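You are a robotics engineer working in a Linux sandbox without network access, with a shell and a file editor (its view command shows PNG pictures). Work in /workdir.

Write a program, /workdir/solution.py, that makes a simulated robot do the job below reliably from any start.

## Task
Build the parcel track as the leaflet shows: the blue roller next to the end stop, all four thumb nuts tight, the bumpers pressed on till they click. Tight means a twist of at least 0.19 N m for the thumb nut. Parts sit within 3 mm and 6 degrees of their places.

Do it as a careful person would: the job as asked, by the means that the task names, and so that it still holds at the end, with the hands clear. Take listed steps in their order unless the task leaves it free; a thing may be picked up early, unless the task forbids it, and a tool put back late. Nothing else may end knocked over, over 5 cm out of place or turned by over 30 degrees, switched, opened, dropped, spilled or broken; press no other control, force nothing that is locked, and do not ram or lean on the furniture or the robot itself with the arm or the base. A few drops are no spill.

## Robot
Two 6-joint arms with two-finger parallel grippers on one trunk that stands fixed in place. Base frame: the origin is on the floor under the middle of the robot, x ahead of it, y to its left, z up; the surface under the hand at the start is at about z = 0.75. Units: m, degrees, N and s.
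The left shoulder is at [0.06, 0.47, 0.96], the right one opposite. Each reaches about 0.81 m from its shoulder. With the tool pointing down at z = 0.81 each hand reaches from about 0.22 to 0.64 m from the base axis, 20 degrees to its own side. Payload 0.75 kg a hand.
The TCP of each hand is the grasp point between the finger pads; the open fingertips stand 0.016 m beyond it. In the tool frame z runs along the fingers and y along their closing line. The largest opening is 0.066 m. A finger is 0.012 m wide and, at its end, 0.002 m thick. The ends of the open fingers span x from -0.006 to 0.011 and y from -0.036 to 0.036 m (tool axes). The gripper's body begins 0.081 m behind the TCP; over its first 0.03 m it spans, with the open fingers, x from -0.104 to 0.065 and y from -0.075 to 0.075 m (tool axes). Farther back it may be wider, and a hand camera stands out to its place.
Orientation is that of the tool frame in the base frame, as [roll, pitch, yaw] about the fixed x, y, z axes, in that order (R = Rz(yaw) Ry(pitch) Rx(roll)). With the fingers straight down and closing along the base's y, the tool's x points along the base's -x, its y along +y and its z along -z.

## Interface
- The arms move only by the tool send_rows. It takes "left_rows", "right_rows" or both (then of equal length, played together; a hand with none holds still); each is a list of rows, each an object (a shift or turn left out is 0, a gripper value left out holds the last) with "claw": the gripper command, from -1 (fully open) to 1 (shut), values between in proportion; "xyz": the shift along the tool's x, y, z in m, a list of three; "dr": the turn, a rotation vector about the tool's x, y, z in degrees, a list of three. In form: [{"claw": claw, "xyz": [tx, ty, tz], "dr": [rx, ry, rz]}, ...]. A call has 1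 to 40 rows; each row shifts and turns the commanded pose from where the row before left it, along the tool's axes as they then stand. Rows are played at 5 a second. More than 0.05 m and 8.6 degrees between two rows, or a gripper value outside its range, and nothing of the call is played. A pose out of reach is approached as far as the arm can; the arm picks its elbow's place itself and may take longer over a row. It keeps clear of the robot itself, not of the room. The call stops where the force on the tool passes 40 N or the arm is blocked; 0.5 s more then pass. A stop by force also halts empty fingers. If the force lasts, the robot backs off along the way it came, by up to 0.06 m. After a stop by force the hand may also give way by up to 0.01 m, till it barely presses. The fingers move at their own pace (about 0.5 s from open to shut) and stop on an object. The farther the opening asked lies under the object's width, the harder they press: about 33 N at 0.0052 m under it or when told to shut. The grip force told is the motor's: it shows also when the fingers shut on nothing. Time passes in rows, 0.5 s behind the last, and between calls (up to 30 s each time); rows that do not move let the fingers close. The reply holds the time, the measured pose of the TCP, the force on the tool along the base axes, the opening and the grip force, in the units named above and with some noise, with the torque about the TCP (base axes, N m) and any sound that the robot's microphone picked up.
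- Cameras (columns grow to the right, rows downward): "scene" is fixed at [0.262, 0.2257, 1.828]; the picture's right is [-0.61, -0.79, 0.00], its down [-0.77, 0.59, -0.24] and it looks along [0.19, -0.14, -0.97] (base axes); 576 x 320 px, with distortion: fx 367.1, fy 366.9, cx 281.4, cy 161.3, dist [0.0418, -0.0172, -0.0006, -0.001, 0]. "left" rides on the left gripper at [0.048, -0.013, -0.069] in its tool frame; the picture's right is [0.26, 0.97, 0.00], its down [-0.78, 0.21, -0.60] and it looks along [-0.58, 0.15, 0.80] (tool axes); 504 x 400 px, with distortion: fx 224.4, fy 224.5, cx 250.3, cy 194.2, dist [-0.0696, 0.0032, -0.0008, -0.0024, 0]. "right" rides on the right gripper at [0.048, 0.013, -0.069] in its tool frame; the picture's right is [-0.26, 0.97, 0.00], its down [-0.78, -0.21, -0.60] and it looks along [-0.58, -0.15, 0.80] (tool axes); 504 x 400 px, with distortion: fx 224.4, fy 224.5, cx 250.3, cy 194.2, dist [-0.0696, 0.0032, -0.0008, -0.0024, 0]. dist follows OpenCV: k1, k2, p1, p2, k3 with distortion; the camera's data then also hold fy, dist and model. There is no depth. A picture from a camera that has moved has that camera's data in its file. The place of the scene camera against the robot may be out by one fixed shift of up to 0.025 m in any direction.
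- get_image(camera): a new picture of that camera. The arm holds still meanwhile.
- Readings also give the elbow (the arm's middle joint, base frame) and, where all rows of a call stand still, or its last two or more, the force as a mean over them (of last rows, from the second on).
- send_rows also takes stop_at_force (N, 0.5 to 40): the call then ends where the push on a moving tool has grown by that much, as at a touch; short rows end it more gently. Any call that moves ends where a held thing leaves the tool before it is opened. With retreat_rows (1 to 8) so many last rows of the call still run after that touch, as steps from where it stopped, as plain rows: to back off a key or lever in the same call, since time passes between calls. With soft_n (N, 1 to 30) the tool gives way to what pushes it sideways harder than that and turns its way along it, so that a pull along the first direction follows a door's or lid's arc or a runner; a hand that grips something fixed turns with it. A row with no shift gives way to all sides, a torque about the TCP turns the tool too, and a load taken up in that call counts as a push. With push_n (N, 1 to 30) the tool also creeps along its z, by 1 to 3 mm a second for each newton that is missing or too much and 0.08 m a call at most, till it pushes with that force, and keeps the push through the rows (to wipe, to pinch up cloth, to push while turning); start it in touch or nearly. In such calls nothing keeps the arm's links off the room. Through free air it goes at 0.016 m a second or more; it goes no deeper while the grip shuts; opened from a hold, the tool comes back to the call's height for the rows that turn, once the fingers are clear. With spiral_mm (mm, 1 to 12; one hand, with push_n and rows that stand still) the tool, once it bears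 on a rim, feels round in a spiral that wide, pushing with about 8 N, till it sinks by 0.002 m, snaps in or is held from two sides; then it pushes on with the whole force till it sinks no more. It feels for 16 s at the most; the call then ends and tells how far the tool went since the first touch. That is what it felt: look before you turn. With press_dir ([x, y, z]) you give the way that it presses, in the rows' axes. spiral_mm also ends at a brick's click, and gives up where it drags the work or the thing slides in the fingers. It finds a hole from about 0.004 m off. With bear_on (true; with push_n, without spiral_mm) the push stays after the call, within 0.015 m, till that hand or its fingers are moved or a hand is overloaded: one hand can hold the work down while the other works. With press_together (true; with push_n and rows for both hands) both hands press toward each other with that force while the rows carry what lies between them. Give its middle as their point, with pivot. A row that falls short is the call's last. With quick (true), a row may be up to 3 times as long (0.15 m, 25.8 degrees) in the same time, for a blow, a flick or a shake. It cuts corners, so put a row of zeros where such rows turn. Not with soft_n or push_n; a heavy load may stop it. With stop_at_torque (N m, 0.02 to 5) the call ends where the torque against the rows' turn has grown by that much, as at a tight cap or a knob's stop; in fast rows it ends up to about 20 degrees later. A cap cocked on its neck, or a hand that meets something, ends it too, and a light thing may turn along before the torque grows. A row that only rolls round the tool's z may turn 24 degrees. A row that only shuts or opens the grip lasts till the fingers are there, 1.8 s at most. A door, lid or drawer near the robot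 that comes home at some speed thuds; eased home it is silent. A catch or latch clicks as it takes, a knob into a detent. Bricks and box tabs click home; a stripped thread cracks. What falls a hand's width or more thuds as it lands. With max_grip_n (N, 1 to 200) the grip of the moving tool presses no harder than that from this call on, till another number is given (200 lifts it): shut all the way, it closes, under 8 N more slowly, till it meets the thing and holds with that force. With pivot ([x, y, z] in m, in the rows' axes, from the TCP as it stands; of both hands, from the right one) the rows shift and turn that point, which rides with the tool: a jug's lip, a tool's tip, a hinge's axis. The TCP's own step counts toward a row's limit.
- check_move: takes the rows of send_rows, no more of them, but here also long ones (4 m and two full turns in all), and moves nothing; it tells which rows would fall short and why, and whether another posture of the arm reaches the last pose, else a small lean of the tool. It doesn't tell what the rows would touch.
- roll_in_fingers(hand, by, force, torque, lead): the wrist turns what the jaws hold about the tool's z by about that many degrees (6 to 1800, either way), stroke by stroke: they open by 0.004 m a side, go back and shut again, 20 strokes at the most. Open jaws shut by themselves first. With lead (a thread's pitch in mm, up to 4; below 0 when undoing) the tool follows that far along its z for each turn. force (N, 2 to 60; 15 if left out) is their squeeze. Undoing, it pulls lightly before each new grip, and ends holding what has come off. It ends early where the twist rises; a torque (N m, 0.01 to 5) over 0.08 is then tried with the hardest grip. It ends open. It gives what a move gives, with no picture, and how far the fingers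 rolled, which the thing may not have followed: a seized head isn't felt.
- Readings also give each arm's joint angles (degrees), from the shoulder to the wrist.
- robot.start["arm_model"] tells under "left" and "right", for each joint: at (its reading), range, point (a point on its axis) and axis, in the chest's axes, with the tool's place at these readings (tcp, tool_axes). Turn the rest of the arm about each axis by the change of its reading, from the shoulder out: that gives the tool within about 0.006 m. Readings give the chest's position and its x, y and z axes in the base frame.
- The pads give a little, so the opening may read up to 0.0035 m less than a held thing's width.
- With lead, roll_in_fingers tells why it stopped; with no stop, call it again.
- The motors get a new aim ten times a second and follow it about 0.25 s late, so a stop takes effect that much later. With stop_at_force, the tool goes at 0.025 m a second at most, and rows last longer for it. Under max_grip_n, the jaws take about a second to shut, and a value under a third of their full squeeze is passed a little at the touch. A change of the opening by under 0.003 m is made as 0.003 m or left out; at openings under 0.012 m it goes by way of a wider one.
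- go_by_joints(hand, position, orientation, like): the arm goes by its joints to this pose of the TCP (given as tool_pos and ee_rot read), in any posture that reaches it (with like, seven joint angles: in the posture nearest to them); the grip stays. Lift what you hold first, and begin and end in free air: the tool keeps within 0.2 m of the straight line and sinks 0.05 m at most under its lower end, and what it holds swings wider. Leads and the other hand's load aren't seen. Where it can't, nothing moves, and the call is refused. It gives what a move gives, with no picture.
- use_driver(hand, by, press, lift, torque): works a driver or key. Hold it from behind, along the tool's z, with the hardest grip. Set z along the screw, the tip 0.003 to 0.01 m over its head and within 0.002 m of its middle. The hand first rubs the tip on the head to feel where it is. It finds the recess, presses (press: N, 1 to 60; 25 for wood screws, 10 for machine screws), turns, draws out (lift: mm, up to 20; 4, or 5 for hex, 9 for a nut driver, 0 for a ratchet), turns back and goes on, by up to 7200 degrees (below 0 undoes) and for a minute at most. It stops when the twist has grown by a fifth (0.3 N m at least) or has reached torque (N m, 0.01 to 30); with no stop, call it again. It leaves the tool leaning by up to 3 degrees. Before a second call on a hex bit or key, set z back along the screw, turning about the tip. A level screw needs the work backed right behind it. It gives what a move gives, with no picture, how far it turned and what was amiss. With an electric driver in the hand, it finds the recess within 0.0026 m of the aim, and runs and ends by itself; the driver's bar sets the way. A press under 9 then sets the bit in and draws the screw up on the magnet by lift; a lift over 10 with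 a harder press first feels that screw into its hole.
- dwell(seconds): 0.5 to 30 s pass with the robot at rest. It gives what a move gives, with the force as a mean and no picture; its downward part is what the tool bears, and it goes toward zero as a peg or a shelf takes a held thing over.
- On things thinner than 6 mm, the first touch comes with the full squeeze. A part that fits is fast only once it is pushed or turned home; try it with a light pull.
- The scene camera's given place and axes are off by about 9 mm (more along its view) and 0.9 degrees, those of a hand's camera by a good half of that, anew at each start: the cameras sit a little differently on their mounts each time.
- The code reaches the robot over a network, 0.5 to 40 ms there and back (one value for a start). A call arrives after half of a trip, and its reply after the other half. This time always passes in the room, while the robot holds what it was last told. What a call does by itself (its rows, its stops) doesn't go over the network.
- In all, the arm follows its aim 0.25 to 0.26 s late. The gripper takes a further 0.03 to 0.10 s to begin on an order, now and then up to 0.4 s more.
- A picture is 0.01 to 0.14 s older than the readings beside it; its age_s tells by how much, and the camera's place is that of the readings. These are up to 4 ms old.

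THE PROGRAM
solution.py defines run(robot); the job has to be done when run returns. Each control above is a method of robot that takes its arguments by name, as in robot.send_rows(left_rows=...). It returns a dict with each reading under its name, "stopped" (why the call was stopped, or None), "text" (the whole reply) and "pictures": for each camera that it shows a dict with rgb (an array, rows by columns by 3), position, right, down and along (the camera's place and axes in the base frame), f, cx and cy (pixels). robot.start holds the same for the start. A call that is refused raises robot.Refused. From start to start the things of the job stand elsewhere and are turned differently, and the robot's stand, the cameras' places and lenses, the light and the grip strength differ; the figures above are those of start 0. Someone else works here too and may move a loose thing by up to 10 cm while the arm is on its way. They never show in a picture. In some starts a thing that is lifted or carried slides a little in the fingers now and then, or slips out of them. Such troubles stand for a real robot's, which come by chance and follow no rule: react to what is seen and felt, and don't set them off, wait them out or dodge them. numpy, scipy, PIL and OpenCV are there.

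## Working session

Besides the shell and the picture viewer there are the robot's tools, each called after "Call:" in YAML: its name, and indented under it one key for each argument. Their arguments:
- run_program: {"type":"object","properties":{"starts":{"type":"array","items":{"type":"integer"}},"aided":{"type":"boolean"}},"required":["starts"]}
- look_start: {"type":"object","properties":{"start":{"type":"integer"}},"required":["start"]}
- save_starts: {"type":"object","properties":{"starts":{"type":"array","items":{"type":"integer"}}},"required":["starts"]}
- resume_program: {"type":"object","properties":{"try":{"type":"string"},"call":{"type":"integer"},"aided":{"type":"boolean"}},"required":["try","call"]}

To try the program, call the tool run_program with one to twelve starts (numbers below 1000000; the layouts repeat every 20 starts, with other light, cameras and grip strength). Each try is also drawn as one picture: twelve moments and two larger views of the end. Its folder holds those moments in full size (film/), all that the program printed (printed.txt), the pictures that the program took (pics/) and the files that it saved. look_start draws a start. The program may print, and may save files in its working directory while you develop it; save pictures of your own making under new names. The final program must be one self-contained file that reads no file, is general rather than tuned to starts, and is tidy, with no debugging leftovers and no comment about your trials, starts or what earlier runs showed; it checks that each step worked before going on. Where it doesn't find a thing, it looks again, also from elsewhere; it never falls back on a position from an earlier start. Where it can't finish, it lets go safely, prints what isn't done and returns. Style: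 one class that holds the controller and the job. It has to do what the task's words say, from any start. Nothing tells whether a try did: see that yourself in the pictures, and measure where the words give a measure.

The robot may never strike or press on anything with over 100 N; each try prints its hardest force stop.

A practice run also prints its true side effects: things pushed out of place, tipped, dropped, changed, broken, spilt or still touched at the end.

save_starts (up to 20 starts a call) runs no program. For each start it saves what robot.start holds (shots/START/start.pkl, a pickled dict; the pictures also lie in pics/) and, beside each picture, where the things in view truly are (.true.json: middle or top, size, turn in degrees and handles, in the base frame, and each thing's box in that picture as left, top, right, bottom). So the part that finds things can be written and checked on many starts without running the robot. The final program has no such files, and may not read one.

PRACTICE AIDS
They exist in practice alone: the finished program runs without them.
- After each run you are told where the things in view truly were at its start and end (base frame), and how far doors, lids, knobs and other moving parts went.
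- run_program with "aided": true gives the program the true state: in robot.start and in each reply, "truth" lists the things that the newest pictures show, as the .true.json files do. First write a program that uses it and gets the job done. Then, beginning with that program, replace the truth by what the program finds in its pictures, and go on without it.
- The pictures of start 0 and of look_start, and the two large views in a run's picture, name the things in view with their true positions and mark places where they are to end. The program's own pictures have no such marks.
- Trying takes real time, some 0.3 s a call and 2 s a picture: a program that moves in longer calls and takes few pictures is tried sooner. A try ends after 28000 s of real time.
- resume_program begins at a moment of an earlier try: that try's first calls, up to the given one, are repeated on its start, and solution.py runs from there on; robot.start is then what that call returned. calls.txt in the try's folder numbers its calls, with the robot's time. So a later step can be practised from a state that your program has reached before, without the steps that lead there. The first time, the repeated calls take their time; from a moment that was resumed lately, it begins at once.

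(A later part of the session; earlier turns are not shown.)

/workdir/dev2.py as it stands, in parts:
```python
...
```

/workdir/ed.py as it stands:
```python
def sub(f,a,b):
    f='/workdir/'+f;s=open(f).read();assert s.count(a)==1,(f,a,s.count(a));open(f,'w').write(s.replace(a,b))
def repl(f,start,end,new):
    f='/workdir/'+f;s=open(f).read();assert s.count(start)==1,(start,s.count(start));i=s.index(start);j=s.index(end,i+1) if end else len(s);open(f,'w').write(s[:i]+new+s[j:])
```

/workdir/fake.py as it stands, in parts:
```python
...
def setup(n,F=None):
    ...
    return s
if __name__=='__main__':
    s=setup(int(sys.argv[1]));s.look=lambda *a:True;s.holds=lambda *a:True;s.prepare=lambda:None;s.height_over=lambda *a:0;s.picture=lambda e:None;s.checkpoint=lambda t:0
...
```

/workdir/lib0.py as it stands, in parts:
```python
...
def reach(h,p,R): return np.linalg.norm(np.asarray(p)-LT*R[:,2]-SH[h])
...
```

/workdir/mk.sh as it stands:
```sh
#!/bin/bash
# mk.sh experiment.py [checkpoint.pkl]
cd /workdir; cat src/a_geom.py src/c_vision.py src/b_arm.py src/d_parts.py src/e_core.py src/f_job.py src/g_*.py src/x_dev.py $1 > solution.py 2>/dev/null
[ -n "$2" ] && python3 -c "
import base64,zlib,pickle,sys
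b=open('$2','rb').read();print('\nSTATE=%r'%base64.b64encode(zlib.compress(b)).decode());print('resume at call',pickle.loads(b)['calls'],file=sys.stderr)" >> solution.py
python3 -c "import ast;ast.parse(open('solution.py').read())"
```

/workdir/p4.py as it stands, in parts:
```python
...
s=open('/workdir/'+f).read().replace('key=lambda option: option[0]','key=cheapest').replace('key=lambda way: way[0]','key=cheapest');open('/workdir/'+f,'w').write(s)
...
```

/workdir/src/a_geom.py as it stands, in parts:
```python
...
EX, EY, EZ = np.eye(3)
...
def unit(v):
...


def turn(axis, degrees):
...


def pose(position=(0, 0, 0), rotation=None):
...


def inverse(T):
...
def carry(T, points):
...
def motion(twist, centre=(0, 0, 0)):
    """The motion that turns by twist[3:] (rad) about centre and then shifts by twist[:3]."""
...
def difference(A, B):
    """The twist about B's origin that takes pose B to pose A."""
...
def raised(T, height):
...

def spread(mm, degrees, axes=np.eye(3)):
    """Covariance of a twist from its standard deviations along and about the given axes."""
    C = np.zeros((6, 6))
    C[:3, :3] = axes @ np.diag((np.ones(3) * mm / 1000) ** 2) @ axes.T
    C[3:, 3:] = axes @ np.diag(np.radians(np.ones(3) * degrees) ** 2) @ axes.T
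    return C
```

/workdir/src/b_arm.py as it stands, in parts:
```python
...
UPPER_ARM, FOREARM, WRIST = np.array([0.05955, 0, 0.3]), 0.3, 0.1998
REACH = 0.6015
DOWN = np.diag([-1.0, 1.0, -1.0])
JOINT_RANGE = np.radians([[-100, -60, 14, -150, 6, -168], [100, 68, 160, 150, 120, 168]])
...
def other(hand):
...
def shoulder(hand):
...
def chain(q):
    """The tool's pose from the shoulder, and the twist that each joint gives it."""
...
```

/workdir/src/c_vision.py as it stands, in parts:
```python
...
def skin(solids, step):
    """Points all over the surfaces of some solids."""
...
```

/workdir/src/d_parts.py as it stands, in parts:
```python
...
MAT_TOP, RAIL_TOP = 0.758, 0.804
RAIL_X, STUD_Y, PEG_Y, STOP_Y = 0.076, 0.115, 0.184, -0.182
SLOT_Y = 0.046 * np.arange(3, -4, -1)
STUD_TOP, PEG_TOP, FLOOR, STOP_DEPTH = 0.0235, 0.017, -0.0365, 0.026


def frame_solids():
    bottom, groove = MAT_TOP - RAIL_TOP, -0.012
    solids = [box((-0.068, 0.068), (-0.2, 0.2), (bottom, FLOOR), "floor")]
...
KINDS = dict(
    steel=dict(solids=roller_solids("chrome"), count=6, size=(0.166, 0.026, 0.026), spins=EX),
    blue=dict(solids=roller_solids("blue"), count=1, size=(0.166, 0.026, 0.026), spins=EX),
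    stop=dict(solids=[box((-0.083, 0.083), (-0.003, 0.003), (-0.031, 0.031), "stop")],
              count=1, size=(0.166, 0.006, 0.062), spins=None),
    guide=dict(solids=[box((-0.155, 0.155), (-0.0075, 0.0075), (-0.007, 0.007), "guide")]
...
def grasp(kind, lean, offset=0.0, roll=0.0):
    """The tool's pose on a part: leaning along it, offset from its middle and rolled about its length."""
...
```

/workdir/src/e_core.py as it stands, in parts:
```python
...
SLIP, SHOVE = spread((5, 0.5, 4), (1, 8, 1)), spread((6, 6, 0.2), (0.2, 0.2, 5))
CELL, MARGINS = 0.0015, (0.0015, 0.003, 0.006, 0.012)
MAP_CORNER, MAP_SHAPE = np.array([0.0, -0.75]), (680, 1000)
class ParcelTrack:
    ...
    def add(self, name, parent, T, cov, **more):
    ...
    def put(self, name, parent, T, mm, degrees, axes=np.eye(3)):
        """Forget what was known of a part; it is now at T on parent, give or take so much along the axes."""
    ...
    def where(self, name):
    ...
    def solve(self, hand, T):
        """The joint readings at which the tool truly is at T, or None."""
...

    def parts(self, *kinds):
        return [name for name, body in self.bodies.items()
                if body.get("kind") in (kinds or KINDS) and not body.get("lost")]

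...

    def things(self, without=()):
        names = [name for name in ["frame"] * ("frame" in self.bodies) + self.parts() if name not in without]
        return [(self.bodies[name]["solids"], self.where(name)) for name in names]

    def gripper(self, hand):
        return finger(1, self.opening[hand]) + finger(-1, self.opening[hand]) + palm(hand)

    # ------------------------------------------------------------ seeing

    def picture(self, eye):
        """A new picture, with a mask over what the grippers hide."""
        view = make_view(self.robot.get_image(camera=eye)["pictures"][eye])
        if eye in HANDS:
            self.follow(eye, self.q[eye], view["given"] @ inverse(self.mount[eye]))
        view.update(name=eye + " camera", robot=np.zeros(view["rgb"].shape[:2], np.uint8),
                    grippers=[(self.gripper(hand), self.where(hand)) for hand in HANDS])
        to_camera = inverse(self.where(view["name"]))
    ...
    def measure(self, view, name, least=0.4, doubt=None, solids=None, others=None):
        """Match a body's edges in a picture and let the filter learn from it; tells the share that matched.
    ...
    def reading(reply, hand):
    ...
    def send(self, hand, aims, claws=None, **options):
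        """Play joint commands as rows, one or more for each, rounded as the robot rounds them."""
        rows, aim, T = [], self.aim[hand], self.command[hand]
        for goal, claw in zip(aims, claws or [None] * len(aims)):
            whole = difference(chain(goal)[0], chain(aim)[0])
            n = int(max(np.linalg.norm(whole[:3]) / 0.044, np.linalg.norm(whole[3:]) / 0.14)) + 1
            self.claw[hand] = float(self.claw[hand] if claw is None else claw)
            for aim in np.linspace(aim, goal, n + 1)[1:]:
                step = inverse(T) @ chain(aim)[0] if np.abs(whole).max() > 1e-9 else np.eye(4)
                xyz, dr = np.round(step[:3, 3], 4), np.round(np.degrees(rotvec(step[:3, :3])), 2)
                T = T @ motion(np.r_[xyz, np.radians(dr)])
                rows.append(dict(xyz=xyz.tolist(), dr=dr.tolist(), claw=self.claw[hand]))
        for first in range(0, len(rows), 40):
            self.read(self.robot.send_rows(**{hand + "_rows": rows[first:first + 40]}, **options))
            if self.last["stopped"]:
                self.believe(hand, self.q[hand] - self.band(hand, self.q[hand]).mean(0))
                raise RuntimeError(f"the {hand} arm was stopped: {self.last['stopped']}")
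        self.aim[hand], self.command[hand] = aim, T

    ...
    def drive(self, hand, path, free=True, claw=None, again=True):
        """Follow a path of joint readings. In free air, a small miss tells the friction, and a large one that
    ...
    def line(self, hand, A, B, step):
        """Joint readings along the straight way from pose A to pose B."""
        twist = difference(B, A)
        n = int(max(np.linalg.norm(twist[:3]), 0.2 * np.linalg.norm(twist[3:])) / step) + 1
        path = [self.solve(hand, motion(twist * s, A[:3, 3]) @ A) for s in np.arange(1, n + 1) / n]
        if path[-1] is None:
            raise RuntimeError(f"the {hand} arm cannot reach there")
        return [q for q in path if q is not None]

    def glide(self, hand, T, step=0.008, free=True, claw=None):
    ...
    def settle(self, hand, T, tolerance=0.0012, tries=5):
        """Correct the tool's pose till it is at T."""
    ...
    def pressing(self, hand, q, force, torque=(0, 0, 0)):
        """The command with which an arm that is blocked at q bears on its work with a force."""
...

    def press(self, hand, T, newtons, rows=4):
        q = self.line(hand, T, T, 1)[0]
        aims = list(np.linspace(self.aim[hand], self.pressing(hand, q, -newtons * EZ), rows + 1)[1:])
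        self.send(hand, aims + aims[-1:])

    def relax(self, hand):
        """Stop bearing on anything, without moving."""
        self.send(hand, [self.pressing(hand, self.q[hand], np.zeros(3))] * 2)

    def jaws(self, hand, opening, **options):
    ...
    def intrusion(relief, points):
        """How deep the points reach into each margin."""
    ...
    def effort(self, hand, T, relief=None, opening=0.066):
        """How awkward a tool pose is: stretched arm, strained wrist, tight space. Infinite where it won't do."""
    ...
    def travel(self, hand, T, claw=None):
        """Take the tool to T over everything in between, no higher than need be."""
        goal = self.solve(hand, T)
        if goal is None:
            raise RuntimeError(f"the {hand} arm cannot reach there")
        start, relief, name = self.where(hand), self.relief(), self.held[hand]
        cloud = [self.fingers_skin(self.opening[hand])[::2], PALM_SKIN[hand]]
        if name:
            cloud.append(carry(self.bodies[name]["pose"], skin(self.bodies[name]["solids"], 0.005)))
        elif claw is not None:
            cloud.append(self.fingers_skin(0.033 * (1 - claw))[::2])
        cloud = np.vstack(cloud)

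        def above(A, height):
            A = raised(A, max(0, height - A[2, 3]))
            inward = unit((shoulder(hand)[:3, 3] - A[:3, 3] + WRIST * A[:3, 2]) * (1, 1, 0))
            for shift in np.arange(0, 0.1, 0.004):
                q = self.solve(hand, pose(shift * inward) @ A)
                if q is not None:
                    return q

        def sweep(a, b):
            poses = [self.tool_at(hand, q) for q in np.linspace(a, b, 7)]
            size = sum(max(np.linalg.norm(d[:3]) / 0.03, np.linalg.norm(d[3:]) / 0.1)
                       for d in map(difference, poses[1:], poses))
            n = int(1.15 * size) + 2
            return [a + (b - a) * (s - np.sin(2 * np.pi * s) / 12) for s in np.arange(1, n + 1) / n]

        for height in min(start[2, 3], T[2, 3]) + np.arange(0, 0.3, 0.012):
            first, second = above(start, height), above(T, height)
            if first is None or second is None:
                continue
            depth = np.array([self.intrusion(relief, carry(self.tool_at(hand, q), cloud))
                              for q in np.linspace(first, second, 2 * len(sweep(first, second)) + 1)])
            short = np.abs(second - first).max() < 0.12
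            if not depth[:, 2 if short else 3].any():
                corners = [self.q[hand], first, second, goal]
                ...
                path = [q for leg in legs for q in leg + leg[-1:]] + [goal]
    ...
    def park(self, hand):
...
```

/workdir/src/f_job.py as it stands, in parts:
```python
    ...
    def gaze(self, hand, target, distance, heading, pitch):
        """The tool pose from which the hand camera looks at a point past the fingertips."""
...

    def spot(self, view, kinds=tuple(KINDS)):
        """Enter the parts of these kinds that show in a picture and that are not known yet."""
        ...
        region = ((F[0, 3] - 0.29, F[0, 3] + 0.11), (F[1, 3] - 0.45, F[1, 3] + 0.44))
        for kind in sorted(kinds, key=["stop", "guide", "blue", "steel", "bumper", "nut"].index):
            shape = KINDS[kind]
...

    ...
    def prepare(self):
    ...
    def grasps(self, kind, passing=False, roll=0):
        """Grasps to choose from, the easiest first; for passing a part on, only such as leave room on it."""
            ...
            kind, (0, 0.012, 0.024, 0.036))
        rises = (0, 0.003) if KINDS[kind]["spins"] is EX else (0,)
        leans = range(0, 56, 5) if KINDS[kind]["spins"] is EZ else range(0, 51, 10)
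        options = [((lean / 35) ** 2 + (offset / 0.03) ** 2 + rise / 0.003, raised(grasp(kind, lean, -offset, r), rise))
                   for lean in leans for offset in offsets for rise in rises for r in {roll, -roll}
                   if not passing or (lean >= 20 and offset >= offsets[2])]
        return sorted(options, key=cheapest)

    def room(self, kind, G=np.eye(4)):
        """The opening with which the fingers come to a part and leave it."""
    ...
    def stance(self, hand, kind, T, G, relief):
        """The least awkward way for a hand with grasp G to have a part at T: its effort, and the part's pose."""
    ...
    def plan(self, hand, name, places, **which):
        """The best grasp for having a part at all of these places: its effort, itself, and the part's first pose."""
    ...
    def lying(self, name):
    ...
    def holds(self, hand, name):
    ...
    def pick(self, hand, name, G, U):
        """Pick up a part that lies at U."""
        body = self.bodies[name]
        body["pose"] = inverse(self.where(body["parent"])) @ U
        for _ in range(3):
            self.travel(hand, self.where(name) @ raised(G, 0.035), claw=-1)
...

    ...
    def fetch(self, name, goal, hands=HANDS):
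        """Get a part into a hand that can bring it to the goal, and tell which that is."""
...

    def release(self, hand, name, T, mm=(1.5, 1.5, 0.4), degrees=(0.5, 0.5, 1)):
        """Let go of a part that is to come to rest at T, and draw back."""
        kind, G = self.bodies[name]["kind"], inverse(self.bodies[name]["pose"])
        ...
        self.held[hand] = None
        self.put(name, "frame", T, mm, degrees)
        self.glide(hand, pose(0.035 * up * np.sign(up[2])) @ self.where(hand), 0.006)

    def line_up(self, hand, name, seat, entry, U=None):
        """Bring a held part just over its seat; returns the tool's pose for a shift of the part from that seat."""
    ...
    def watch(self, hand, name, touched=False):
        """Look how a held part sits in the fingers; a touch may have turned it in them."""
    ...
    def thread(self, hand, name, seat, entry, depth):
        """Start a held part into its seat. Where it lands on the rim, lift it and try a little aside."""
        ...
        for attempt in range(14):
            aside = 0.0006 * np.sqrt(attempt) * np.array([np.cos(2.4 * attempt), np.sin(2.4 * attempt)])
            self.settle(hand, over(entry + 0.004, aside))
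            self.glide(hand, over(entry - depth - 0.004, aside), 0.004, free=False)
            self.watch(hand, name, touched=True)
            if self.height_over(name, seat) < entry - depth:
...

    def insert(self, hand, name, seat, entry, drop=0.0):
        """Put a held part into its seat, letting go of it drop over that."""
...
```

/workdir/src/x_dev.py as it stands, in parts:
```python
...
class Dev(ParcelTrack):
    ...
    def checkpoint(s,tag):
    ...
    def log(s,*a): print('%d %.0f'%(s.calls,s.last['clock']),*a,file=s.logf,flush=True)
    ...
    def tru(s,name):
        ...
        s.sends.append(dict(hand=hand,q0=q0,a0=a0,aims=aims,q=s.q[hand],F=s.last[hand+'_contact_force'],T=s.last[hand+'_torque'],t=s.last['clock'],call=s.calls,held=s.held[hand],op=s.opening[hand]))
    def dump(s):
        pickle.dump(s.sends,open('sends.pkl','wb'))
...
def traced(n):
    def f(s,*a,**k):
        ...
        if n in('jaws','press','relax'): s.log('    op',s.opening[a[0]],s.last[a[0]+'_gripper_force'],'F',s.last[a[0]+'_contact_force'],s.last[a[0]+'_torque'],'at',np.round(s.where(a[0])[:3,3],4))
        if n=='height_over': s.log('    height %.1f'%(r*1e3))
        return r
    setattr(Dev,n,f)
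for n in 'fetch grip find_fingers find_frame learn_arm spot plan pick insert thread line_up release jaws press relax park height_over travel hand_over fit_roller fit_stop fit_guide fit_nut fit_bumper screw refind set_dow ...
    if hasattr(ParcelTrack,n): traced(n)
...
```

```bash
cd /workdir && cp -r src src_bak1 && cat > src/g_nuts.py <<'E'

    # ------------------------------------------------------------ nuts and bumpers

    def take(self, hand, name, G):
        """Pick up a small part with grasp G. Where it lies badly for that, move it to a better spot first."""
        kind = self.bodies[name]["kind"]
        cost, U = self.stance(hand, kind, self.lying(name), G, self.relief([name]))
        if cost > 5:
            plans = {mover: self.plan(mover, name, [self.lying(name)]) for mover in HANDS}
            mover = min(HANDS, key=lambda h: plans[h][0])
            if plans[mover][1] is None:
                raise RuntimeError(f"neither hand can get at {name}")
            self.park(other(mover))
            self.pick(mover, name, *plans[mover][1:])
            self.set_down(mover, name, (hand, G))
            cost, U = self.stance(hand, kind, self.lying(name), G, self.relief([name]))
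        if U is None:
            raise RuntimeError(f"the {hand} hand cannot get at {name}")
        self.park(other(hand))
        self.pick(hand, name, G, U)

    def arc(self, hand, centre, G, relief):
        """The best clockwise stroke that grasp G can make about an upright axis: its cost and two headings."""
        headings, best = np.arange(0, -360, -2.5), (np.inf, 0, 0)
        costs = [min(1e6, self.effort(hand, pose(centre, turn(EZ, a)) @ G, relief, self.room("nut"))) for a in headings]
        sums = np.cumsum(np.r_[0, costs, costs])
        for steps in range(5, 61):
            means = (sums[steps + 1:] - sums[:-steps - 1])[:len(headings)] / (steps + 1)
            first = headings[means.argmin()]
            if means.min() < 1e3:
                best = min(best, (60 / steps + means.min() / 4, first, first - 2.5 * steps))
        return best

    def spanner(self, name, seat):
        """The hand and the grasp that turn a nut on its stud best."""
        centre, relief = carry(self.where("frame"), seat[:3, 3]), self.relief([name])
        cost, hand, G = min(((cost / 3 + self.arc(hand, centre, G, relief)[0], hand, G)
                             for hand in HANDS for cost, G in self.grasps("nut")), key=cheapest)
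        if not np.isfinite(cost):
            raise RuntimeError(f"neither hand can turn {name} on its stud")
        return hand, G

    def swing(self, hand, centre, G, first, last, free=True):
        """Take the tool round an upright axis from one heading to another."""
        path = [self.solve(hand, pose(centre, turn(EZ, heading)) @ G)
                for heading in np.linspace(first, last, int(abs(last - first) / 7) + 2)[1:]]
        path = [q for q in path if q is not None]
        if not path:
            raise RuntimeError(f"the {hand} arm cannot make the stroke")
        self.drive(hand, path, free)

    def twist(self, hand):
        """The clockwise twist about the upright that the hand exerts, from the load on its last joint."""
        along = self.reading(self.last, hand)[:3, 2]
        return along @ self.last[hand + "_torque"] / along[2]

    def start_nut(self, hand, name, seat):
        """Set a held nut on its stud and turn it till a light pull shows that the thread has taken."""
        body = self.bodies[name]
        centre = carry(self.where("frame"), seat[:3, 3])
        cost, first, last = self.arc(hand, centre + THREAD * EZ, inverse(body["pose"]), self.relief())
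        if not np.isfinite(cost):
            raise RuntimeError(f"{name} sits badly in the fingers")
        last = max(last, first - 45)
        over = self.line_up(hand, name, seat, NUT_ENTRY, pose(centre, turn(EZ, first)))
        for attempt in range(12):
            G = inverse(body["pose"])
            axis = (over(THREAD, beside(attempt)) @ body["pose"])[:3, 3]
            self.settle(hand, over(NUT_ENTRY + 0.004, beside(attempt)))
            self.glide(hand, over(THREAD - 0.003, beside(attempt)), 0.003, free=False)
            self.swing(hand, axis - 0.003 * EZ, G, first, last, free=False)
            low = self.where(name)[2, 3]
            self.glide(hand, raised(self.where(hand), 0.005), 0.003, free=False)
            if self.where(name)[2, 3] < low + 0.002 and self.holds(hand, name):
                self.relax(hand)
                self.jaws(hand, self.room("nut"))
                self.held[hand] = None
                self.put(name, "frame", self.where("frame") @ raised(seat, THREAD), (0.3, 0.3, 0.5), 0.3)
                body.update(seat=seat, turned=first - last)
                return last
            self.glide(hand, raised(self.where(hand), 0.007), 0.004)
            self.swing(hand, axis + (NUT_ENTRY + 0.005 - THREAD) * EZ, G, last, first)
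            self.watch(hand, name, touched=True)
        raise RuntimeError(f"{name} does not take on its stud")

    def screw(self, hand, name, G, heading):
        """Turn a started nut down stroke by stroke, till the twist has grown by more than is asked for.

        Over the last turns a stroke is made in short steps, whose twists are held against those of a stroke on
        the free thread. On a tight nut the fingers jump its corners, which keeps the thread from stripping."""
        body, free, tight = self.bodies[name], None, 0
        seat = body["seat"]
        _, first, last = self.arc(hand, carry(self.where("frame"), seat[:3, 3]), G, self.relief([name]))
        heading += 360 * round((first - heading) / 360)
        for stroke in itertools.count():
            height = max(0, THREAD - PITCH * body["turned"] / 360)
            body["pose"] = raised(seat, height)
            if body["turned"] > 1.6 * 360 * THREAD / PITCH or tight >= 2:
                break
            self.swing(hand, self.where(name)[:3, 3], G, heading, first)
            if stroke % (1 + int(200 / (first - last))) == 0:
                self.jostle()
                self.look(hand)
            centre, heading = self.where(name)[:3, 3], last
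            self.settle(hand, pose(centre, turn(EZ, first)) @ G, 0.0015, 2)
            self.jaws(hand, 0)
            if not self.holds(hand, name):
                raise RuntimeError(f"{name} is not between the fingers")
            twists, count = [], int((first - last) / 8) + 1 if height < 1.5 * PITCH else 1
            for a, b in itertools.pairwise(np.linspace(first, last, count + 1)):
                self.swing(hand, centre, G, a, b, free=False)
                twists.append(self.twist(hand))
                body["turned"] += a - b
                tight += free is not None and twists[-1] - free[len(twists) - 1] > TIGHT
                if tight >= 2:
                    break
            if free is None and count > 1:
                free = twists
            self.jaws(hand, self.room("nut"))
        self.glide(hand, raised(self.where(hand), 0.03), 0.006)
        if tight < 2:
            raise RuntimeError(f"{name} does not get tight")

    def fit_nut(self, name, seat):
        hand, G = self.spanner(name, seat)
        self.take(hand, name, G)
        self.screw(hand, name, G, self.start_nut(hand, name, seat))

    def fit_bumper(self, name, seat):
        goal = self.where("frame") @ seat
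        plans = {hand: self.plan(hand, name, [goal]) for hand in HANDS}
        hand = min(HANDS, key=lambda h: plans[h][0])
        if plans[hand][1] is None:
            raise RuntimeError(f"neither hand can bring {name} to its peg")
        self.take(hand, name, plans[hand][1])
        self.heard = ""
        self.thread(hand, name, seat, PEG_TOP, 0.004)
        for newtons in (8, 14, 20, 26, 32):
            if "click" not in self.heard:
                self.press(hand, newtons)
        if "click" not in self.heard:
            raise RuntimeError(f"{name} does not click")
        self.release(hand, name, "frame", self.where("frame") @ seat)
        self.confirm(hand, name, seat)
E
cat > src/g_zflow.py <<'E'

    # ------------------------------------------------------------ the job

    def fit_long(self, name, seat):
        """Put a roller, the end stop or a guide into its seat; a guide slides down its studs by itself."""
        kind = self.bodies[name]["kind"]
        entry = dict(stop=STOP_DEPTH, guide=STUD_TOP).get(kind, 0.012)
        drop = 0 if kind != "guide" else 0.014 if seat[0, 3] > 0 else 0.004
        hand = self.fetch(name, self.where("frame") @ raised(seat, drop))
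        over = self.thread(hand, name, raised(seat, drop), entry - drop, 0.005)
        self.glide(hand, over(-0.001), 0.003, free=False)
        self.release(hand, name, "frame", self.where("frame") @ seat)
        self.confirm(hand, name, seat)

    def steps(self):
        """The kinds of parts with their seats, in the leaflet's order."""
        slots = [pose((0, y, -0.008)) for y in SLOT_Y]
        roller = self.parts("steel", "blue")[0]
        near = sum(self.plan("left", roller, [self.where("frame") @ slot])[0] < 3.5 for slot in slots[:6])
        return ([("steel", slot) for slot in slots[:near][::-1] + slots[near:6]]
                + [("blue", slots[6]), ("stop", pose((0, STOP_Y, 0.031 - STOP_DEPTH)))]
                + [("guide", pose((x, 0, 0.007), turn(EZ, 90))) for x in (RAIL_X, -RAIL_X)]
                + [("nut", pose((x, y, 0.023))) for y in (-STUD_Y, STUD_Y) for x in (RAIL_X, -RAIL_X)]
                + [("bumper", pose((x, PEG_Y, 0.011))) for x in (RAIL_X, -RAIL_X)])

    def loose(self, *kinds):
        return [name for name in self.parts(*kinds) if self.bodies[name]["seat"] is None]

    def fit(self, kind, seat, attempt):
        """One try at filling a seat."""
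        if not self.loose(kind):
            self.survey(kind)
        middle = carry(self.where("frame"), (RAIL_X if kind == "guide" else -0.15, 0, 0))
        names = sorted(self.loose(kind), key=lambda name: np.linalg.norm(self.where(name)[:3, 3] - middle))
        name = names[attempt // 2 % len(names)]
        dict(nut=self.fit_nut, bumper=self.fit_bumper).get(kind, self.fit_long)(name, seat)
        self.jostle()

    def accomplish(self, kind, seat):
        for attempt in range(6):
            try:
                return self.fit(kind, seat, attempt)
            except RuntimeError as trouble:
                reason = trouble
            self.let_go()
            self.survey()
        raise reason

    def let_go(self):
        """Put down what the hands hold and take them out of the way."""
        for hand in sorted(HANDS, key=lambda h: self.held[h] is None):
            name = self.held[hand]
            self.relax(hand)
            if name and self.holds(hand, name):
                self.glide(hand, raised(self.where(hand), 0.035), 0.006)
                self.set_down(hand, name)
            else:
                if name:
                    self.held[hand], self.bodies[name]["lost"] = None, True
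                self.jaws(hand, self.opening[hand] + 0.01)
                if self.where(hand)[2, 3] < RAIL_TOP + 0.08:
                    self.glide(hand, raised(self.where(hand), 0.035), 0.006)
            self.park(hand)

    def survey(self, kind=None):
        """Find the loose parts anew; for one kind, look with the hand cameras too where none of it shows."""
        for hand in HANDS:
            self.park(hand)
        for name in self.loose():
            self.bodies[name]["lost"] = True
        view = self.picture("scene")
        self.measure(view, "frame", doubt=SHOVE)
        self.spot(view)
        for x, y in itertools.product((-0.18, 0), (-0.33, 0.33, -0.11, 0.11)):
            if kind is None or self.loose(kind):
                return
            hand, target = HANDS[y < 0], carry(self.where("frame"), (x, y, MAT_TOP - RAIL_TOP))
            self.park(other(hand))
            self.face(hand, target, 0.24)
            self.spot(self.picture(hand), [kind], np.add.outer(target[:2], (-0.13, 0.13)))
        if not self.loose(kind):
            raise RuntimeError(f"no {kind} is to be found")

    def build(self):
        self.prepare()
        for kind, seat in self.steps():
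            self.accomplish(kind, seat)
        for hand in HANDS:
            self.park(hand)
E
cat > /tmp/p.py <<'E'
import sys;sys.path.insert(0,'/workdir')
from ed import *
sub('src/d_parts.py','STUD_TOP, PEG_TOP, FLOOR, STOP_DEPTH = 0.0235, 0.017, -0.0365, 0.026\n','''STUD_TOP, PEG_TOP, FLOOR, STOP_DEPTH = 0.0235, 0.017, -0.0365, 0.026

# Heights over its seat at which a nut meets the stud and its thread; the twist to be shown, with a margin.
NUT_ENTRY, THREAD, PITCH, TIGHT = 0.0095, 0.006, 0.001, 0.22
''')
sub('src/a_geom.py','def spread(','''def beside(attempt):
    """Small level shifts that wind outward from no shift at all."""
    return 0.0006 * np.sqrt(attempt) * np.array([np.cos(2.4 * attempt), np.sin(2.4 * attempt)])


def spread(''')
sub('src/e_core.py','CELL, MARGINS','ASKEW = spread((3, 3, 7), 3)\nCELL, MARGINS')
repl('src/e_core.py','    def press(self','    def relax(','''    def press(self, hand, newtons):
        """Bear down on what the hand is blocked by."""
        aims = list(np.linspace(self.aim[hand], self.pressing(hand, self.q[hand], -newtons * EZ), 5)[1:])
        self.send(hand, aims + aims[-1:])

''')
sub('src/e_core.py','''    # ------------------------------------------------------------ seeing
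''','''    def jostle(self):
        """The frame stands loose, so that work on it may have moved it a little."""
        span = self.bodies["frame"]["span"]
        self.cov[span, span] += spread((0.4, 0.4, 0), (0, 0, 0.12))

    # ------------------------------------------------------------ seeing
''')
sub('src/e_core.py','''        path = [self.solve(hand, motion(twist * s, A[:3, 3]) @ A) for s in np.arange(1, n + 1) / n]
        if path[-1] is None:
            raise RuntimeError(f"the {hand} arm cannot reach there")
        return [q for q in path if q is not None]
''','''        path = [self.solve(hand, motion(twist * s, A[:3, 3]) @ A) for s in np.arange(1, n) / n]
        return [q for q in path if q is not None] + [self.reach(hand, B)]
''')
sub('src/e_core.py','''    def parts(self, *kinds):''','''    def reach(self, hand, T, slack=0.004):
        """The joint readings for T or, where that is just out of reach, for a pose a little nearer."""
        inward = unit((shoulder(hand)[:3, 3] - T[:3, 3] + WRIST * T[:3, 2]) * (1, 1, 0))
        for shift in np.linspace(0, slack, 26):
            q = self.solve(hand, pose(shift * inward) @ T)
            if q is not None:
                return q
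        raise RuntimeError(f"the {hand} arm cannot reach there")

    def parts(self, *kinds):''')
repl('src/e_core.py','''        goal = self.solve(hand, T)
        if goal is None''','        cloud = [self.fingers','''        goal, start, relief, name = self.reach(hand, T, 0.01), self.where(hand), self.relief(), self.held[hand]
''')
repl('src/e_core.py','        def above(A, height)','        def sweep','')
sub('src/e_core.py','''            first, second = above(start, height), above(T, height)
            if first is None or second is None:
                continue
''','''            first, second = (self.reach(hand, raised(A, max(0, height - A[2, 3])), 0.1) for A in (start, T))
''')
f='src/f_job.py'
repl(f,'    def spot(self','        for kind in sorted','''    def face(self, hand, target, distance, without=()):
        """Point the hand camera at something from where the arm is at ease."""
        relief = self.relief()
        poses = [self.gaze(hand, target, distance, heading, pitch)
                 for heading in range(-100, 101, 20) for pitch in range(0, 41, 10)]
        poses = [T for T in poses if all(np.linalg.norm(difference(T, U)[3:]) > 0.5 for U in without)]
        T = min(poses, key=lambda T: self.effort(hand, T, relief) + 2 * (1 + T[2, 2]))
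        self.travel(hand, T, claw=-1)
        return T

    def spot(self, view, kinds=tuple(KINDS), region=None):
        """Enter the parts of these kinds that show in a picture and that are not known yet."""
        if region is None:
            region = self.where("frame")[:2, 3:] + ((-0.29, 0.11), (-0.45, 0.44))
''')
sub(f,'''        rises = (0, 0.003) if KINDS[kind]["spins"] is EX else (0,)
        leans = range(0, 56, 5) if KINDS[kind]["spins"] is EZ else range(0, 51, 10)
        options = [((lean / 35) ** 2 + (offset / 0.03) ** 2 + rise / 0.003, raised(grasp(kind, lean, -offset, r), rise))
                   for lean in leans for offset in offsets for rise in rises for r in {roll, -roll}
''','''        rises = dict(steel=(0, 0.003), blue=(0, 0.003), nut=(0, 0.003, 0.006)).get(kind, (0,))
        leans = [*range(0, 45, 5), *np.arange(45, 59, 2.5)] if KINDS[kind]["spins"] is EZ else range(0, 51, 10)
        options = [((lean / 35) ** 2 + (offset / 0.03) ** 2 + rise / 0.003,
                    raised(grasp(kind, lean, -offset - (kind == "nut") * rise / 3, r), rise))
                   for lean in leans for offset in offsets for rise in rises for r in {roll, -roll}
''')
sub(f,'''        body["pose"] = inverse(self.where(body["parent"])) @ U
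''','''        body.update(pose=inverse(self.where(body["parent"])) @ U, rest=U)
''')
sub(f,'    def release(self, hand, name, T, mm=(1.5, 1.5, 0.4), degrees=(0.5, 0.5, 1)):\n        """Let go of a part that is to come to rest at T, and draw back."""','    def release(self, hand, name, parent, T):\n        """Let go of a part that is to come to rest at T, and draw back."""')
sub(f,'self.put(name, "frame", T, mm, degrees)','self.put(name, parent, T, 1.5, 1.2)')
sub(f,'''            aside = 0.0006 * np.sqrt(attempt) * np.array([np.cos(2.4 * attempt), np.sin(2.4 * attempt)])
            self.settle(hand, over(entry + 0.004, aside))
            self.glide(hand, over(entry - depth - 0.004, aside), 0.004, free=False)
''','''            self.settle(hand, over(entry + 0.004, beside(attempt)))
            self.glide(hand, over(entry - depth - 0.004, beside(attempt)), 0.004, free=False)
''')
repl(f,'    def insert(self',None,'''    def misfit(self, name, seat):
        """How far the worse end of a part is from its place in a seat."""
        ends = carry(inverse(seat) @ inverse(self.where("frame")) @ self.where(name), self.ends(name))
        if KINDS[self.bodies[name]["kind"]]["spins"] is EZ:
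            return np.linalg.norm(ends.mean(0))
        return np.linalg.norm(np.abs(ends) - np.abs(self.ends(name)), axis=1).max()

    def confirm(self, hand, name, seat):
        """See that a part sits in its seat, if need be from other sides too."""
        poses = []
        for attempt in range(3):
            if attempt:
                poses.append(self.face(hand, self.where(name)[:3, 3], 0.15, poses))
            view = self.picture(hand)
            self.measure(view, "frame")
            if self.measure(view, name, 0.5, ASKEW) and self.misfit(name, seat) < 0.003:
                self.bodies[name]["seat"] = seat
                return
        raise RuntimeError(f"{name} does not sit in its place")

    def set_down(self, hand, name, next_grasp=None):
        """Lay a held part on a free spot of the mat, which suits the (hand, grasp) that is to take it next."""
        body, relief, best = self.bodies[name], self.relief(), (np.inf, None)
        kind, G = body["kind"], inverse(body["pose"])
        shape = KINDS[kind]
        footprint = skin(shape["solids"], 0.005) * (1, 1, 0) + (0, 0, 0.0125 - shape["size"][2] / 2)
        spots = [self.where("frame") @ pose((x, y, MAT_TOP - RAIL_TOP + shape["size"][2] / 2), turn(EZ, 90))
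                 for x in (-0.14, -0.175, -0.21, -0.245) for y in np.arange(-0.24, 0.25, 0.04)]
        for T in [body["rest"]] if kind == "stop" else spots:
            if not self.intrusion(relief, carry(T, footprint)).any():
                cost, U = self.stance(hand, kind, T, G, relief)
                if next_grasp and cost < best[0]:
                    cost += self.stance(next_grasp[0], kind, T, next_grasp[1], relief)[0]
                best = min(best, (cost, U), key=cheapest)
        U = best[1]
        if U is None:
            raise RuntimeError(f"there is no room to put {name} down")
        self.travel(hand, raised(U, 0.03) @ G)
        self.watch(hand, name)
        self.glide(hand, raised(U, -0.002) @ inverse(body["pose"]), 0.004, free=False)
        self.release(hand, name, None, pose(np.r_[self.where(name)[:2, 3], U[2, 3]], U[:3, :3]))
        self.look(hand, name)
''')
sub('src/x_dev.py',"fit_roller fit_stop fit_guide fit_nut fit_bumper screw refind set_down'","fit_long fit_nut fit_bumper screw start_nut take spanner arc_ misfit confirm face survey let_go set_down'")
sub('src/x_dev.py',"        if n=='height_over': s.log('    height %.1f'%(r*1e3))\n","        if n in('height_over','misfit'): s.log('    '+n+' %.1f'%(r*1e3))\n        if n=='spanner': s.log('  spanner',r[0],'lean %.1f'%np.degrees(np.arccos(-r[1][2,2])),r[1][:3,3],s.arc(r[0],carry(s.where('frame'),a[1][:3,3]),r[1],s.relief([a[0]])))\n        if n.startswith('fit_'): s.log('DONE',a[0],s.tru(a[0]))\n")
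sub('src/x_dev.py',"    def dump(s):","""    def fit(s,kind,seat,attempt):
        if not attempt: s.k=getattr(s,'k',0)+1
        s.log('STEP',s.k,kind,seat[:3,3],attempt)
        try: super().fit(kind,seat,attempt)
        except RuntimeError as e:
            import traceback;s.log('FAIL',s.k,kind,e,[f.name for f in traceback.extract_tb(e.__traceback__) if f.name not in('f','fit')]);s.fails=getattr(s,'fails',0)+1
            if s.fails>6: raise SystemError('too many')
            raise
        s.checkpoint('%02d'%s.k)
    def twist(s,hand):
        r=super().twist(hand);n=[n for n in s.parts('nut') if 'turned' in s.bodies[n] and np.linalg.norm(s.where(n)[:3,3]-s.where(hand)[:3,3])<.04]
        s.log('    tw %.2f'%r,'turned %.0f'%s.bodies[n[0]]['turned'] if n else '',s.last[hand+'_torque'],s.last[hand+'_contact_force'],s.opening[hand]);return r
    def look(s,eye,*names):
        r=super().look(eye,*names)
        if not names:
            for n in s.parts('nut'):
                if np.linalg.norm(s.where(n)[:3,3]-s.where(eye)[:3,3])<.04: s.log('    NUT',s.tru(n),s.bodies[n].get('turned'))
        return r
    def dump(s):""")
E
python3 /tmp/p.py && cat > e12.py <<'E'
def experiment(s):
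    if 'frame' not in s.bodies: s.prepare();s.todo=s.steps();s.checkpoint('00')
    for kind,seat in s.todo[getattr(s,'k',0):]: s.accomplish(kind,seat)
    for h in HANDS: s.park(h)
    s.picture('scene');print('all done')
E
./mk.sh e12.py; python3 --version; grep -n "put(" src/*.py
```

```text
Python 3.13.15
src/e_core.py:42:    def put(self, name, parent, T, mm, degrees, axes=np.eye(3)):
src/f_job.py:80:        self.put(name, None, T, (7, 7, 0.3), (0.3, 0.3, 4))
src/f_job.py:279:        self.put(name, hand, tool @ local, (1.2, 0.4, 1.2), (0.8, 2, 0.8), tool[:3, :3])
src/f_job.py:289:        self.put(name, parent, T, 1.5, 1.2)
src/g_nuts.py:78:                self.put(name, "frame", self.where("frame") @ raised(seat, THREAD), (0.3, 0.3, 0.5), 0.3)
```

```bash
cd /workdir && python3 - <<'E'
from ed import *
repl('fake.py',"if __name__=='__main__':",None,'''def stub(s):
    s.look=lambda *a:True;s.holds=lambda *a:True;s.prepare=lambda:None;s.height_over=lambda *a:0;s.picture=lambda e:None;s.checkpoint=lambda t:0
    g=s.glide
    def glide(h,T,*a,**k):
        if abs(T[2,3]-s.where(h)[2,3]-.005)>1e-9: g(h,T,*a,**k)
    s.glide=glide
    def press(*a): s.heard+='click'
    s.press=press;s.confirm=lambda h,n,seat:s.bodies[n].update(seat=seat)
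    s.twist=lambda h:.4*any(s.bodies[n].get('turned',0)>2170 and np.linalg.norm(s.where(n)[:3,3]-s.where(h)[:3,3])<.04 for n in s.parts('nut'))
if __name__=='__main__':
  for n in sys.argv[1:]:
    s=setup(int(n));stub(s);s.logf=open('/tmp/fk/log%s.txt'%n,'w');s.survey=s.let_go=lambda *a:1/0
    t=time.time()
    try: s.todo=s.steps();experiment(s)
    except Exception as e:
        import traceback;print(traceback.format_exc()[-900:] if not isinstance(e,ZeroDivisionError) else 'failed step %d'%s.k)
    print(n,'cpu %.0f'%(time.time()-t),'sim %.0f'%s.last['clock'],s.calls,flush=True)
''')
E
export OMP_NUM_THREADS=1 OPENBLAS_NUM_THREADS=1; (python3 fake.py 0 1 2 5 13 > /tmp/f1.txt 2>&1 & python3 fake.py 4 6 7 8 10 > /tmp/f2.txt 2>&1; wait); cat /tmp/f1.txt /tmp/f2.txt; grep -h FAIL /tmp/fk/log?*.txt; grep -E "spanner (l|r)" /tmp/fk/log13.txt /tmp/fk/log0.txt
```

```text
all done
0 cpu 23 sim 1759 893
all done
1 cpu 29 sim 1872 942
all done
2 cpu 28 sim 1898 996
all done
5 cpu 25 sim 1847 974
all done
13 cpu 22 sim 2055 1183
g>", line 1718, in f
  File "<string>", line 1314, in release
  File "/workdir/fake.py", line 32, in glide
    if abs(T[2,3]-s.where(h)[2,3]-.005)>1e-9: g(h,T,*a,**k)
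                                              ~^^^^^^^^^^^^
  File "<string>", line 908, in glide
  File "<string>", line 1687, in drive
  File "<string>", line 890, in drive
  File "<string>", line 1691, in send
  File "<string>", line 863, in send
  File "<string>", line 1651, in f
  File "/workdir/fake.py", line 20, in send_rows
    s.t+=.5;return s.rep()
                   ~~~~~^^
  File "/workdir/fake.py", line 11, in rep
    a=joints_for(inverse(shoulder(h))@s.T[h]);q=a+friction_band(a).mean(0);T=shoulder(h)@chain(q)[0]
                                                  ~~~~~~~~~~~~~^^^
  File "<string>", line 484, in friction_band
  File "<string>", line 456, in chain
TypeError: 'NoneType' object is not subscriptable

4 cpu 10 sim 383 197
all done
6 cpu 23 sim 1670 829
all done
7 cpu 27 sim 1567 766
all done
8 cpu 25 sim 1611 804
all done
10 cpu 24 sim 1636 806
/tmp/fk/log13.txt:191 382   spanner right lean 55.0 [-0.0059  0.      0.0102] (np.float64(7.546730676541726), np.float64(-322.5), np.float64(-345.0))
/tmp/fk/log13.txt:642 1005   spanner right lean 25.0 [-0.0015  0.      0.0125] (np.float64(1.3352710346679906), np.float64(-257.5), np.float64(-380.0))
/tmp/fk/log13.txt:793 1279   spanner left lean 40.0 [-0.0039  0.      0.0118] (np.float64(2.059752804311839), np.float64(-345.0), np.float64(-425.0))
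/tmp/fk/log13.txt:992 1634   spanner left lean 0.0 [0.0025 0.     0.012 ] (np.float64(1.029918522413698), np.float64(-325.0), np.float64(-475.0))
/tmp/fk/log0.txt:213 425   spanner right lean 45.0 [-0.0056  0.      0.0143] (np.float64(2.4558679122716334), np.float64(-290.0), np.float64(-360.0))
/tmp/fk/log0.txt:411 781   spanner right lean 15.0 [0.0001 0.     0.0123] (np.float64(1.0672478448660647), np.float64(-240.0), np.float64(-390.0))
/tmp/fk/log0.txt:542 1038   spanner left lean 30.0 [-0.0023  0.      0.0124] (np.float64(1.484258507365229), np.float64(-332.5), np.float64(-442.5))
/tmp/fk/log0.txt:703 1344   spanner left lean 0.0 [0.0025 0.     0.012 ] (np.float64(1.0218720909620285), np.float64(-327.5), np.float64(-477.5))
```

```bash
cd /workdir && python3 - <<'E'
from ed import *
sub('src/e_core.py','''            whole = difference(chain(goal)[0], chain(aim)[0])
''','''            goal = np.r_[goal[:2], max(goal[2], STRAIGHTEST), goal[3:]]
            whole = difference(chain(goal)[0], chain(aim)[0])
''')
sub('src/b_arm.py','REACH = 0.6015\n','REACH, STRAIGHTEST = 0.6015, np.radians(25.2)\n')
E
./mk.sh e12.py; OMP_NUM_THREADS=1 python3 fake.py 4
```

```text
g>", line 1719, in f
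  File "<string>", line 1315, in release
  File "/workdir/fake.py", line 32, in glide
    if abs(T[2,3]-s.where(h)[2,3]-.005)>1e-9: g(h,T,*a,**k)
                                              ~^^^^^^^^^^^^
  File "<string>", line 909, in glide
  File "<string>", line 1688, in drive
  File "<string>", line 891, in drive
  File "<string>", line 1692, in send
  File "<string>", line 864, in send
  File "<string>", line 1652, in f
  File "/workdir/fake.py", line 20, in send_rows
    s.t+=.5;return s.rep()
                   ~~~~~^^
  File "/workdir/fake.py", line 11, in rep
    a=joints_for(inverse(shoulder(h))@s.T[h]);q=a+friction_band(a).mean(0);T=shoulder(h)@chain(q)[0]
                                                  ~~~~~~~~~~~~~^^^
  File "<string>", line 484, in friction_band
  File "<string>", line 456, in chain
TypeError: 'NoneType' object is not subscriptable

4 cpu 8 sim 383 197
```

Call:
run_program:
  starts: [20,27,33,22]
  aided: true

```text
start 20: the program ran to its end; ended at 2313 s after 1239 calls; force stops 0; side effects: rt bumper0 is still touched; picture: runs/019_start20/film.png
truly, at the start (base frame, m): steel roller middle [0.549, 0.395, 0.771], turned 0.0 degrees; steel roller middle [0.345, 0.395, 0.771], turned 0.0 degrees; steel roller middle [0.6, 0.395, 0.771], turned 0.0 degrees; steel roller middle [0.396, 0.395, 0.771], turned 0.0 degrees; steel roller middle [0.651, 0.395, 0.771], turned 0.0 degrees; steel roller middle [0.498, 0.395, 0.771], turned 0.0 degrees; brake roller middle [0.447, 0.395, 0.771], turned 0.0 degrees; end stop middle [0.5, -0.33, 0.789], turned -90.0 degrees; side guide middle [0.422, 0.05, 0.765], turned -90.0 degrees; side guide middle [0.318, 0.04, 0.765], turned -94.0 degrees; entry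 bumper middle [0.621, -0.211, 0.769], turned -15.0 degrees; thumb nut middle [0.53, -0.2, 0.767], turned -90.0 degrees; thumb nut middle [0.53, -0.262, 0.767], turned -90.0 degrees; entry bumper middle [0.615, -0.262, 0.769], turned -90.0 degrees; thumb nut middle [0.455, -0.2, 0.767], turned -90.0 degrees; thumb nut middle [0.435, -0.286, 0.767], turned 40.0 degrees
truly, at the end (base frame, m): steel roller middle [0.552, 0.11, 0.796], turned -87.0 degrees; steel roller middle [0.556, 0.018, 0.796], turned -87.0 degrees; steel roller middle [0.549, 0.156, 0.796], turned -87.0 degrees; steel roller middle [0.558, -0.028, 0.796], turned -88.0 degrees; steel roller middle [0.548, 0.202, 0.796], turned -87.0 degrees; steel roller middle [0.554, 0.065, 0.796], turned -87.0 degrees; brake roller middle [0.56, -0.073, 0.796], turned 92.0 degrees; end stop middle [0.561, -0.117, 0.809], turned -88.0 degrees; side guide middle [0.63, 0.068, 0.811], turned -88.0 degrees; side guide middle [0.478, 0.061, 0.811], turned -88.0 degrees; entry bumper middle [0.621, 0.251, 0.815], turned -24.0 degrees; thumb nut middle [0.482, -0.054, 0.827], turned 17.0 degrees; thumb nut middle [0.624, 0.182, 0.827], turned 14.0 degrees; entry bumper middle [0.616, -0.261, 0.769], turned -90.0 degrees; thumb nut middle [0.634, -0.047, 0.827], turned 7.0 degrees; thumb nut middle [0.472, 0.176, 0.827], turned 174.0 degrees
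RuntimeError: the left arm was stopped: stopped in row 4 (left hand): the arm was blocked; the commanded pose is now the measured one

start 27: the program ran to its end; ended at 452 s after 295 calls; force stops 0; side effects: none; picture: runs/019_start27/film.png
truly, at the start (base frame, m): steel roller middle [0.449, 0.295, 0.771], turned 0.0 degrees; steel roller middle [0.245, 0.295, 0.771], turned 0.0 degrees; steel roller middle [0.5, 0.295, 0.771], turned 0.0 degrees; steel roller middle [0.296, 0.295, 0.771], turned 0.0 degrees; steel roller middle [0.551, 0.295, 0.771], turned 0.0 degrees; steel roller middle [0.398, 0.295, 0.771], turned 0.0 degrees; brake roller middle [0.347, 0.295, 0.771], turned 0.0 degrees; end stop middle [0.4, -0.43, 0.789], turned -90.0 degrees; side guide middle [0.322, -0.05, 0.765], turned -90.0 degrees; side guide middle [0.234, -0.07, 0.765], turned -83.0 degrees; entry bumper middle [0.515, -0.3, 0.769], turned -90.0 degrees; thumb nut middle [0.43, -0.3, 0.767], turned -90.0 degrees; thumb nut middle [0.432, -0.385, 0.767], turned 170.0 degrees; entry bumper middle [0.515, -0.362, 0.769], turned -90.0 degrees; thumb nut middle [0.355, -0.3, 0.767], turned -90.0 degrees; thumb nut middle [0.321, -0.382, 0.767], turned 34.0 degrees
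truly, at the end (base frame, m): steel roller middle [0.449, 0.295, 0.771], turned 0.0 degrees; steel roller middle [0.461, -0.04, 0.796], turned -90.0 degrees; steel roller middle [0.461, 0.052, 0.796], turned -90.0 degrees; steel roller middle [0.461, -0.087, 0.796], turned -90.0 degrees; steel roller middle [0.551, 0.295, 0.771], turned 0.0 degrees; steel roller middle [0.461, 0.006, 0.796], turned -90.0 degrees; brake roller middle [0.347, 0.295, 0.771], turned 0.0 degrees; end stop middle [0.4, -0.43, 0.789], turned -90.0 degrees; side guide middle [0.322, -0.05, 0.765], turned -90.0 degrees; side guide middle [0.234, -0.07, 0.765], turned -83.0 degrees; entry bumper middle [0.515, -0.3, 0.769], turned -90.0 degrees; thumb nut middle [0.43, -0.3, 0.767], turned -90.0 degrees; thumb nut middle [0.432, -0.385, 0.767], turned 170.0 degrees; entry bumper middle [0.515, -0.362, 0.769], turned -90.0 degrees; thumb nut middle [0.355, -0.3, 0.767], turned -90.0 degrees; thumb nut middle [0.321, -0.382, 0.767], turned 34.0 degrees
SystemError: too many

start 33: the program ran to its end; ended at 520 s after 264 calls; force stops 0; side effects: none; picture: runs/019_start33/film.png
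truly, at the start (base frame, m): steel roller middle [0.599, 0.395, 0.771], turned 0.0 degrees; steel roller middle [0.395, 0.395, 0.771], turned 0.0 degrees; steel roller middle [0.65, 0.395, 0.771], turned 0.0 degrees; steel roller middle [0.446, 0.395, 0.771], turned 0.0 degrees; steel roller middle [0.701, 0.395, 0.771], turned 0.0 degrees; steel roller middle [0.548, 0.395, 0.771], turned 0.0 degrees; brake roller middle [0.497, 0.395, 0.771], turned 0.0 degrees; end stop middle [0.55, -0.33, 0.789], turned -90.0 degrees; side guide middle [0.472, 0.05, 0.765], turned -90.0 degrees; side guide middle [0.388, 0.122, 0.765], turned 96.0 degrees; entry bumper middle [0.665, -0.2, 0.769], turned -90.0 degrees; thumb nut middle [0.58, -0.2, 0.767], turned -90.0 degrees; thumb nut middle [0.58, -0.262, 0.767], turned -90.0 degrees; entry bumper middle [0.665, -0.262, 0.769], turned -90.0 degrees; thumb nut middle [0.505, -0.2, 0.767], turned -90.0 degrees; thumb nut middle [0.412, -0.281, 0.767], turned 45.0 degrees
truly, at the end (base frame, m): steel roller middle [0.612, 0.151, 0.796], turned -90.0 degrees; steel roller middle [0.612, 0.06, 0.796], turned -90.0 degrees; steel roller middle [0.612, 0.198, 0.796], turned -90.0 degrees; steel roller middle [0.611, 0.014, 0.796], turned -90.0 degrees; steel roller middle [0.611, -0.032, 0.796], turned -90.0 degrees; steel roller middle [0.611, 0.106, 0.796], turned -90.0 degrees; brake roller middle [0.612, -0.078, 0.796], turned -90.0 degrees; end stop middle [0.55, -0.33, 0.789], turned -90.0 degrees; side guide middle [0.472, 0.05, 0.765], turned -90.0 degrees; side guide middle [0.388, 0.122, 0.765], turned 96.0 degrees; entry bumper middle [0.665, -0.2, 0.769], turned -90.0 degrees; thumb nut middle [0.58, -0.2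, 0.767], turned -90.0 degrees; thumb nut middle [0.58, -0.262, 0.767], turned -90.0 degrees; entry bumper middle [0.665, -0.262, 0.769], turned -90.0 degrees; thumb nut middle [0.505, -0.2, 0.767], turned -90.0 degrees; thumb nut middle [0.412, -0.281, 0.767], turned 45.0 degrees
RuntimeError: blue 1 is not where it was

start 22: the program ran to its end; ended at 564 s after 276 calls; force stops 0; side effects: rt guide0 is still touched; picture: runs/019_start22/film.png
truly, at the start (base frame, m): steel roller middle [0.599, 0.295, 0.771], turned 0.0 degrees; steel roller middle [0.395, 0.295, 0.771], turned 0.0 degrees; steel roller middle [0.65, 0.295, 0.771], turned 0.0 degrees; steel roller middle [0.446, 0.295, 0.771], turned 0.0 degrees; steel roller middle [0.701, 0.295, 0.771], turned 0.0 degrees; steel roller middle [0.548, 0.295, 0.771], turned 0.0 degrees; brake roller middle [0.497, 0.295, 0.771], turned 0.0 degrees; end stop middle [0.55, -0.43, 0.789], turned -90.0 degrees; side guide middle [0.472, -0.05, 0.765], turned -90.0 degrees; side guide middle [0.416, -0.03, 0.765], turned -90.0 degrees; entry bumper middle [0.665, -0.3, 0.769], turned -90.0 degrees; thumb nut middle [0.58, -0.3, 0.767], turned -90.0 degrees; thumb nut middle [0.58, -0.362, 0.767], turned -90.0 degrees; entry bumper middle [0.665, -0.362, 0.769], turned -90.0 degrees; thumb nut middle [0.505, -0.3, 0.767], turned -90.0 degrees; thumb nut middle [0.489, -0.384, 0.767], turned -19.0 degrees
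truly, at the end (base frame, m): steel roller middle [0.611, -0.04, 0.796], turned -90.0 degrees; steel roller middle [0.611, 0.052, 0.796], turned -90.0 degrees; steel roller middle [0.612, -0.086, 0.796], turned -90.0 degrees; steel roller middle [0.612, 0.006, 0.796], turned -90.0 degrees; steel roller middle [0.612, -0.131, 0.796], turned -90.0 degrees; steel roller middle [0.611, 0.098, 0.796], turned -90.0 degrees; brake roller middle [0.612, -0.177, 0.796], turned -90.0 degrees; end stop middle [0.611, -0.222, 0.809], turned -90.0 degrees; side guide middle [0.438, 0.07, 0.838], turned -89.0 degrees; side guide middle [0.416, -0.03, 0.765], turned -90.0 degrees; entry bumper middle [0.665, -0.3, 0.769], turned -90.0 degrees; thumb nut middle [0.58, -0.3, 0.767], turned -90.0 degrees; thumb nut middle [0.58, -0.362, 0.767], turned -90.0 degrees; entry bumper middle [0.665, -0.362, 0.769], turned -90.0 degrees; thumb nut middle [0.505, -0.3, 0.767], turned -90.0 degrees; thumb nut middle [0.489, -0.384, 0.767], turned -19.0 degrees
RuntimeError: there is no room to put guide 1 down
```

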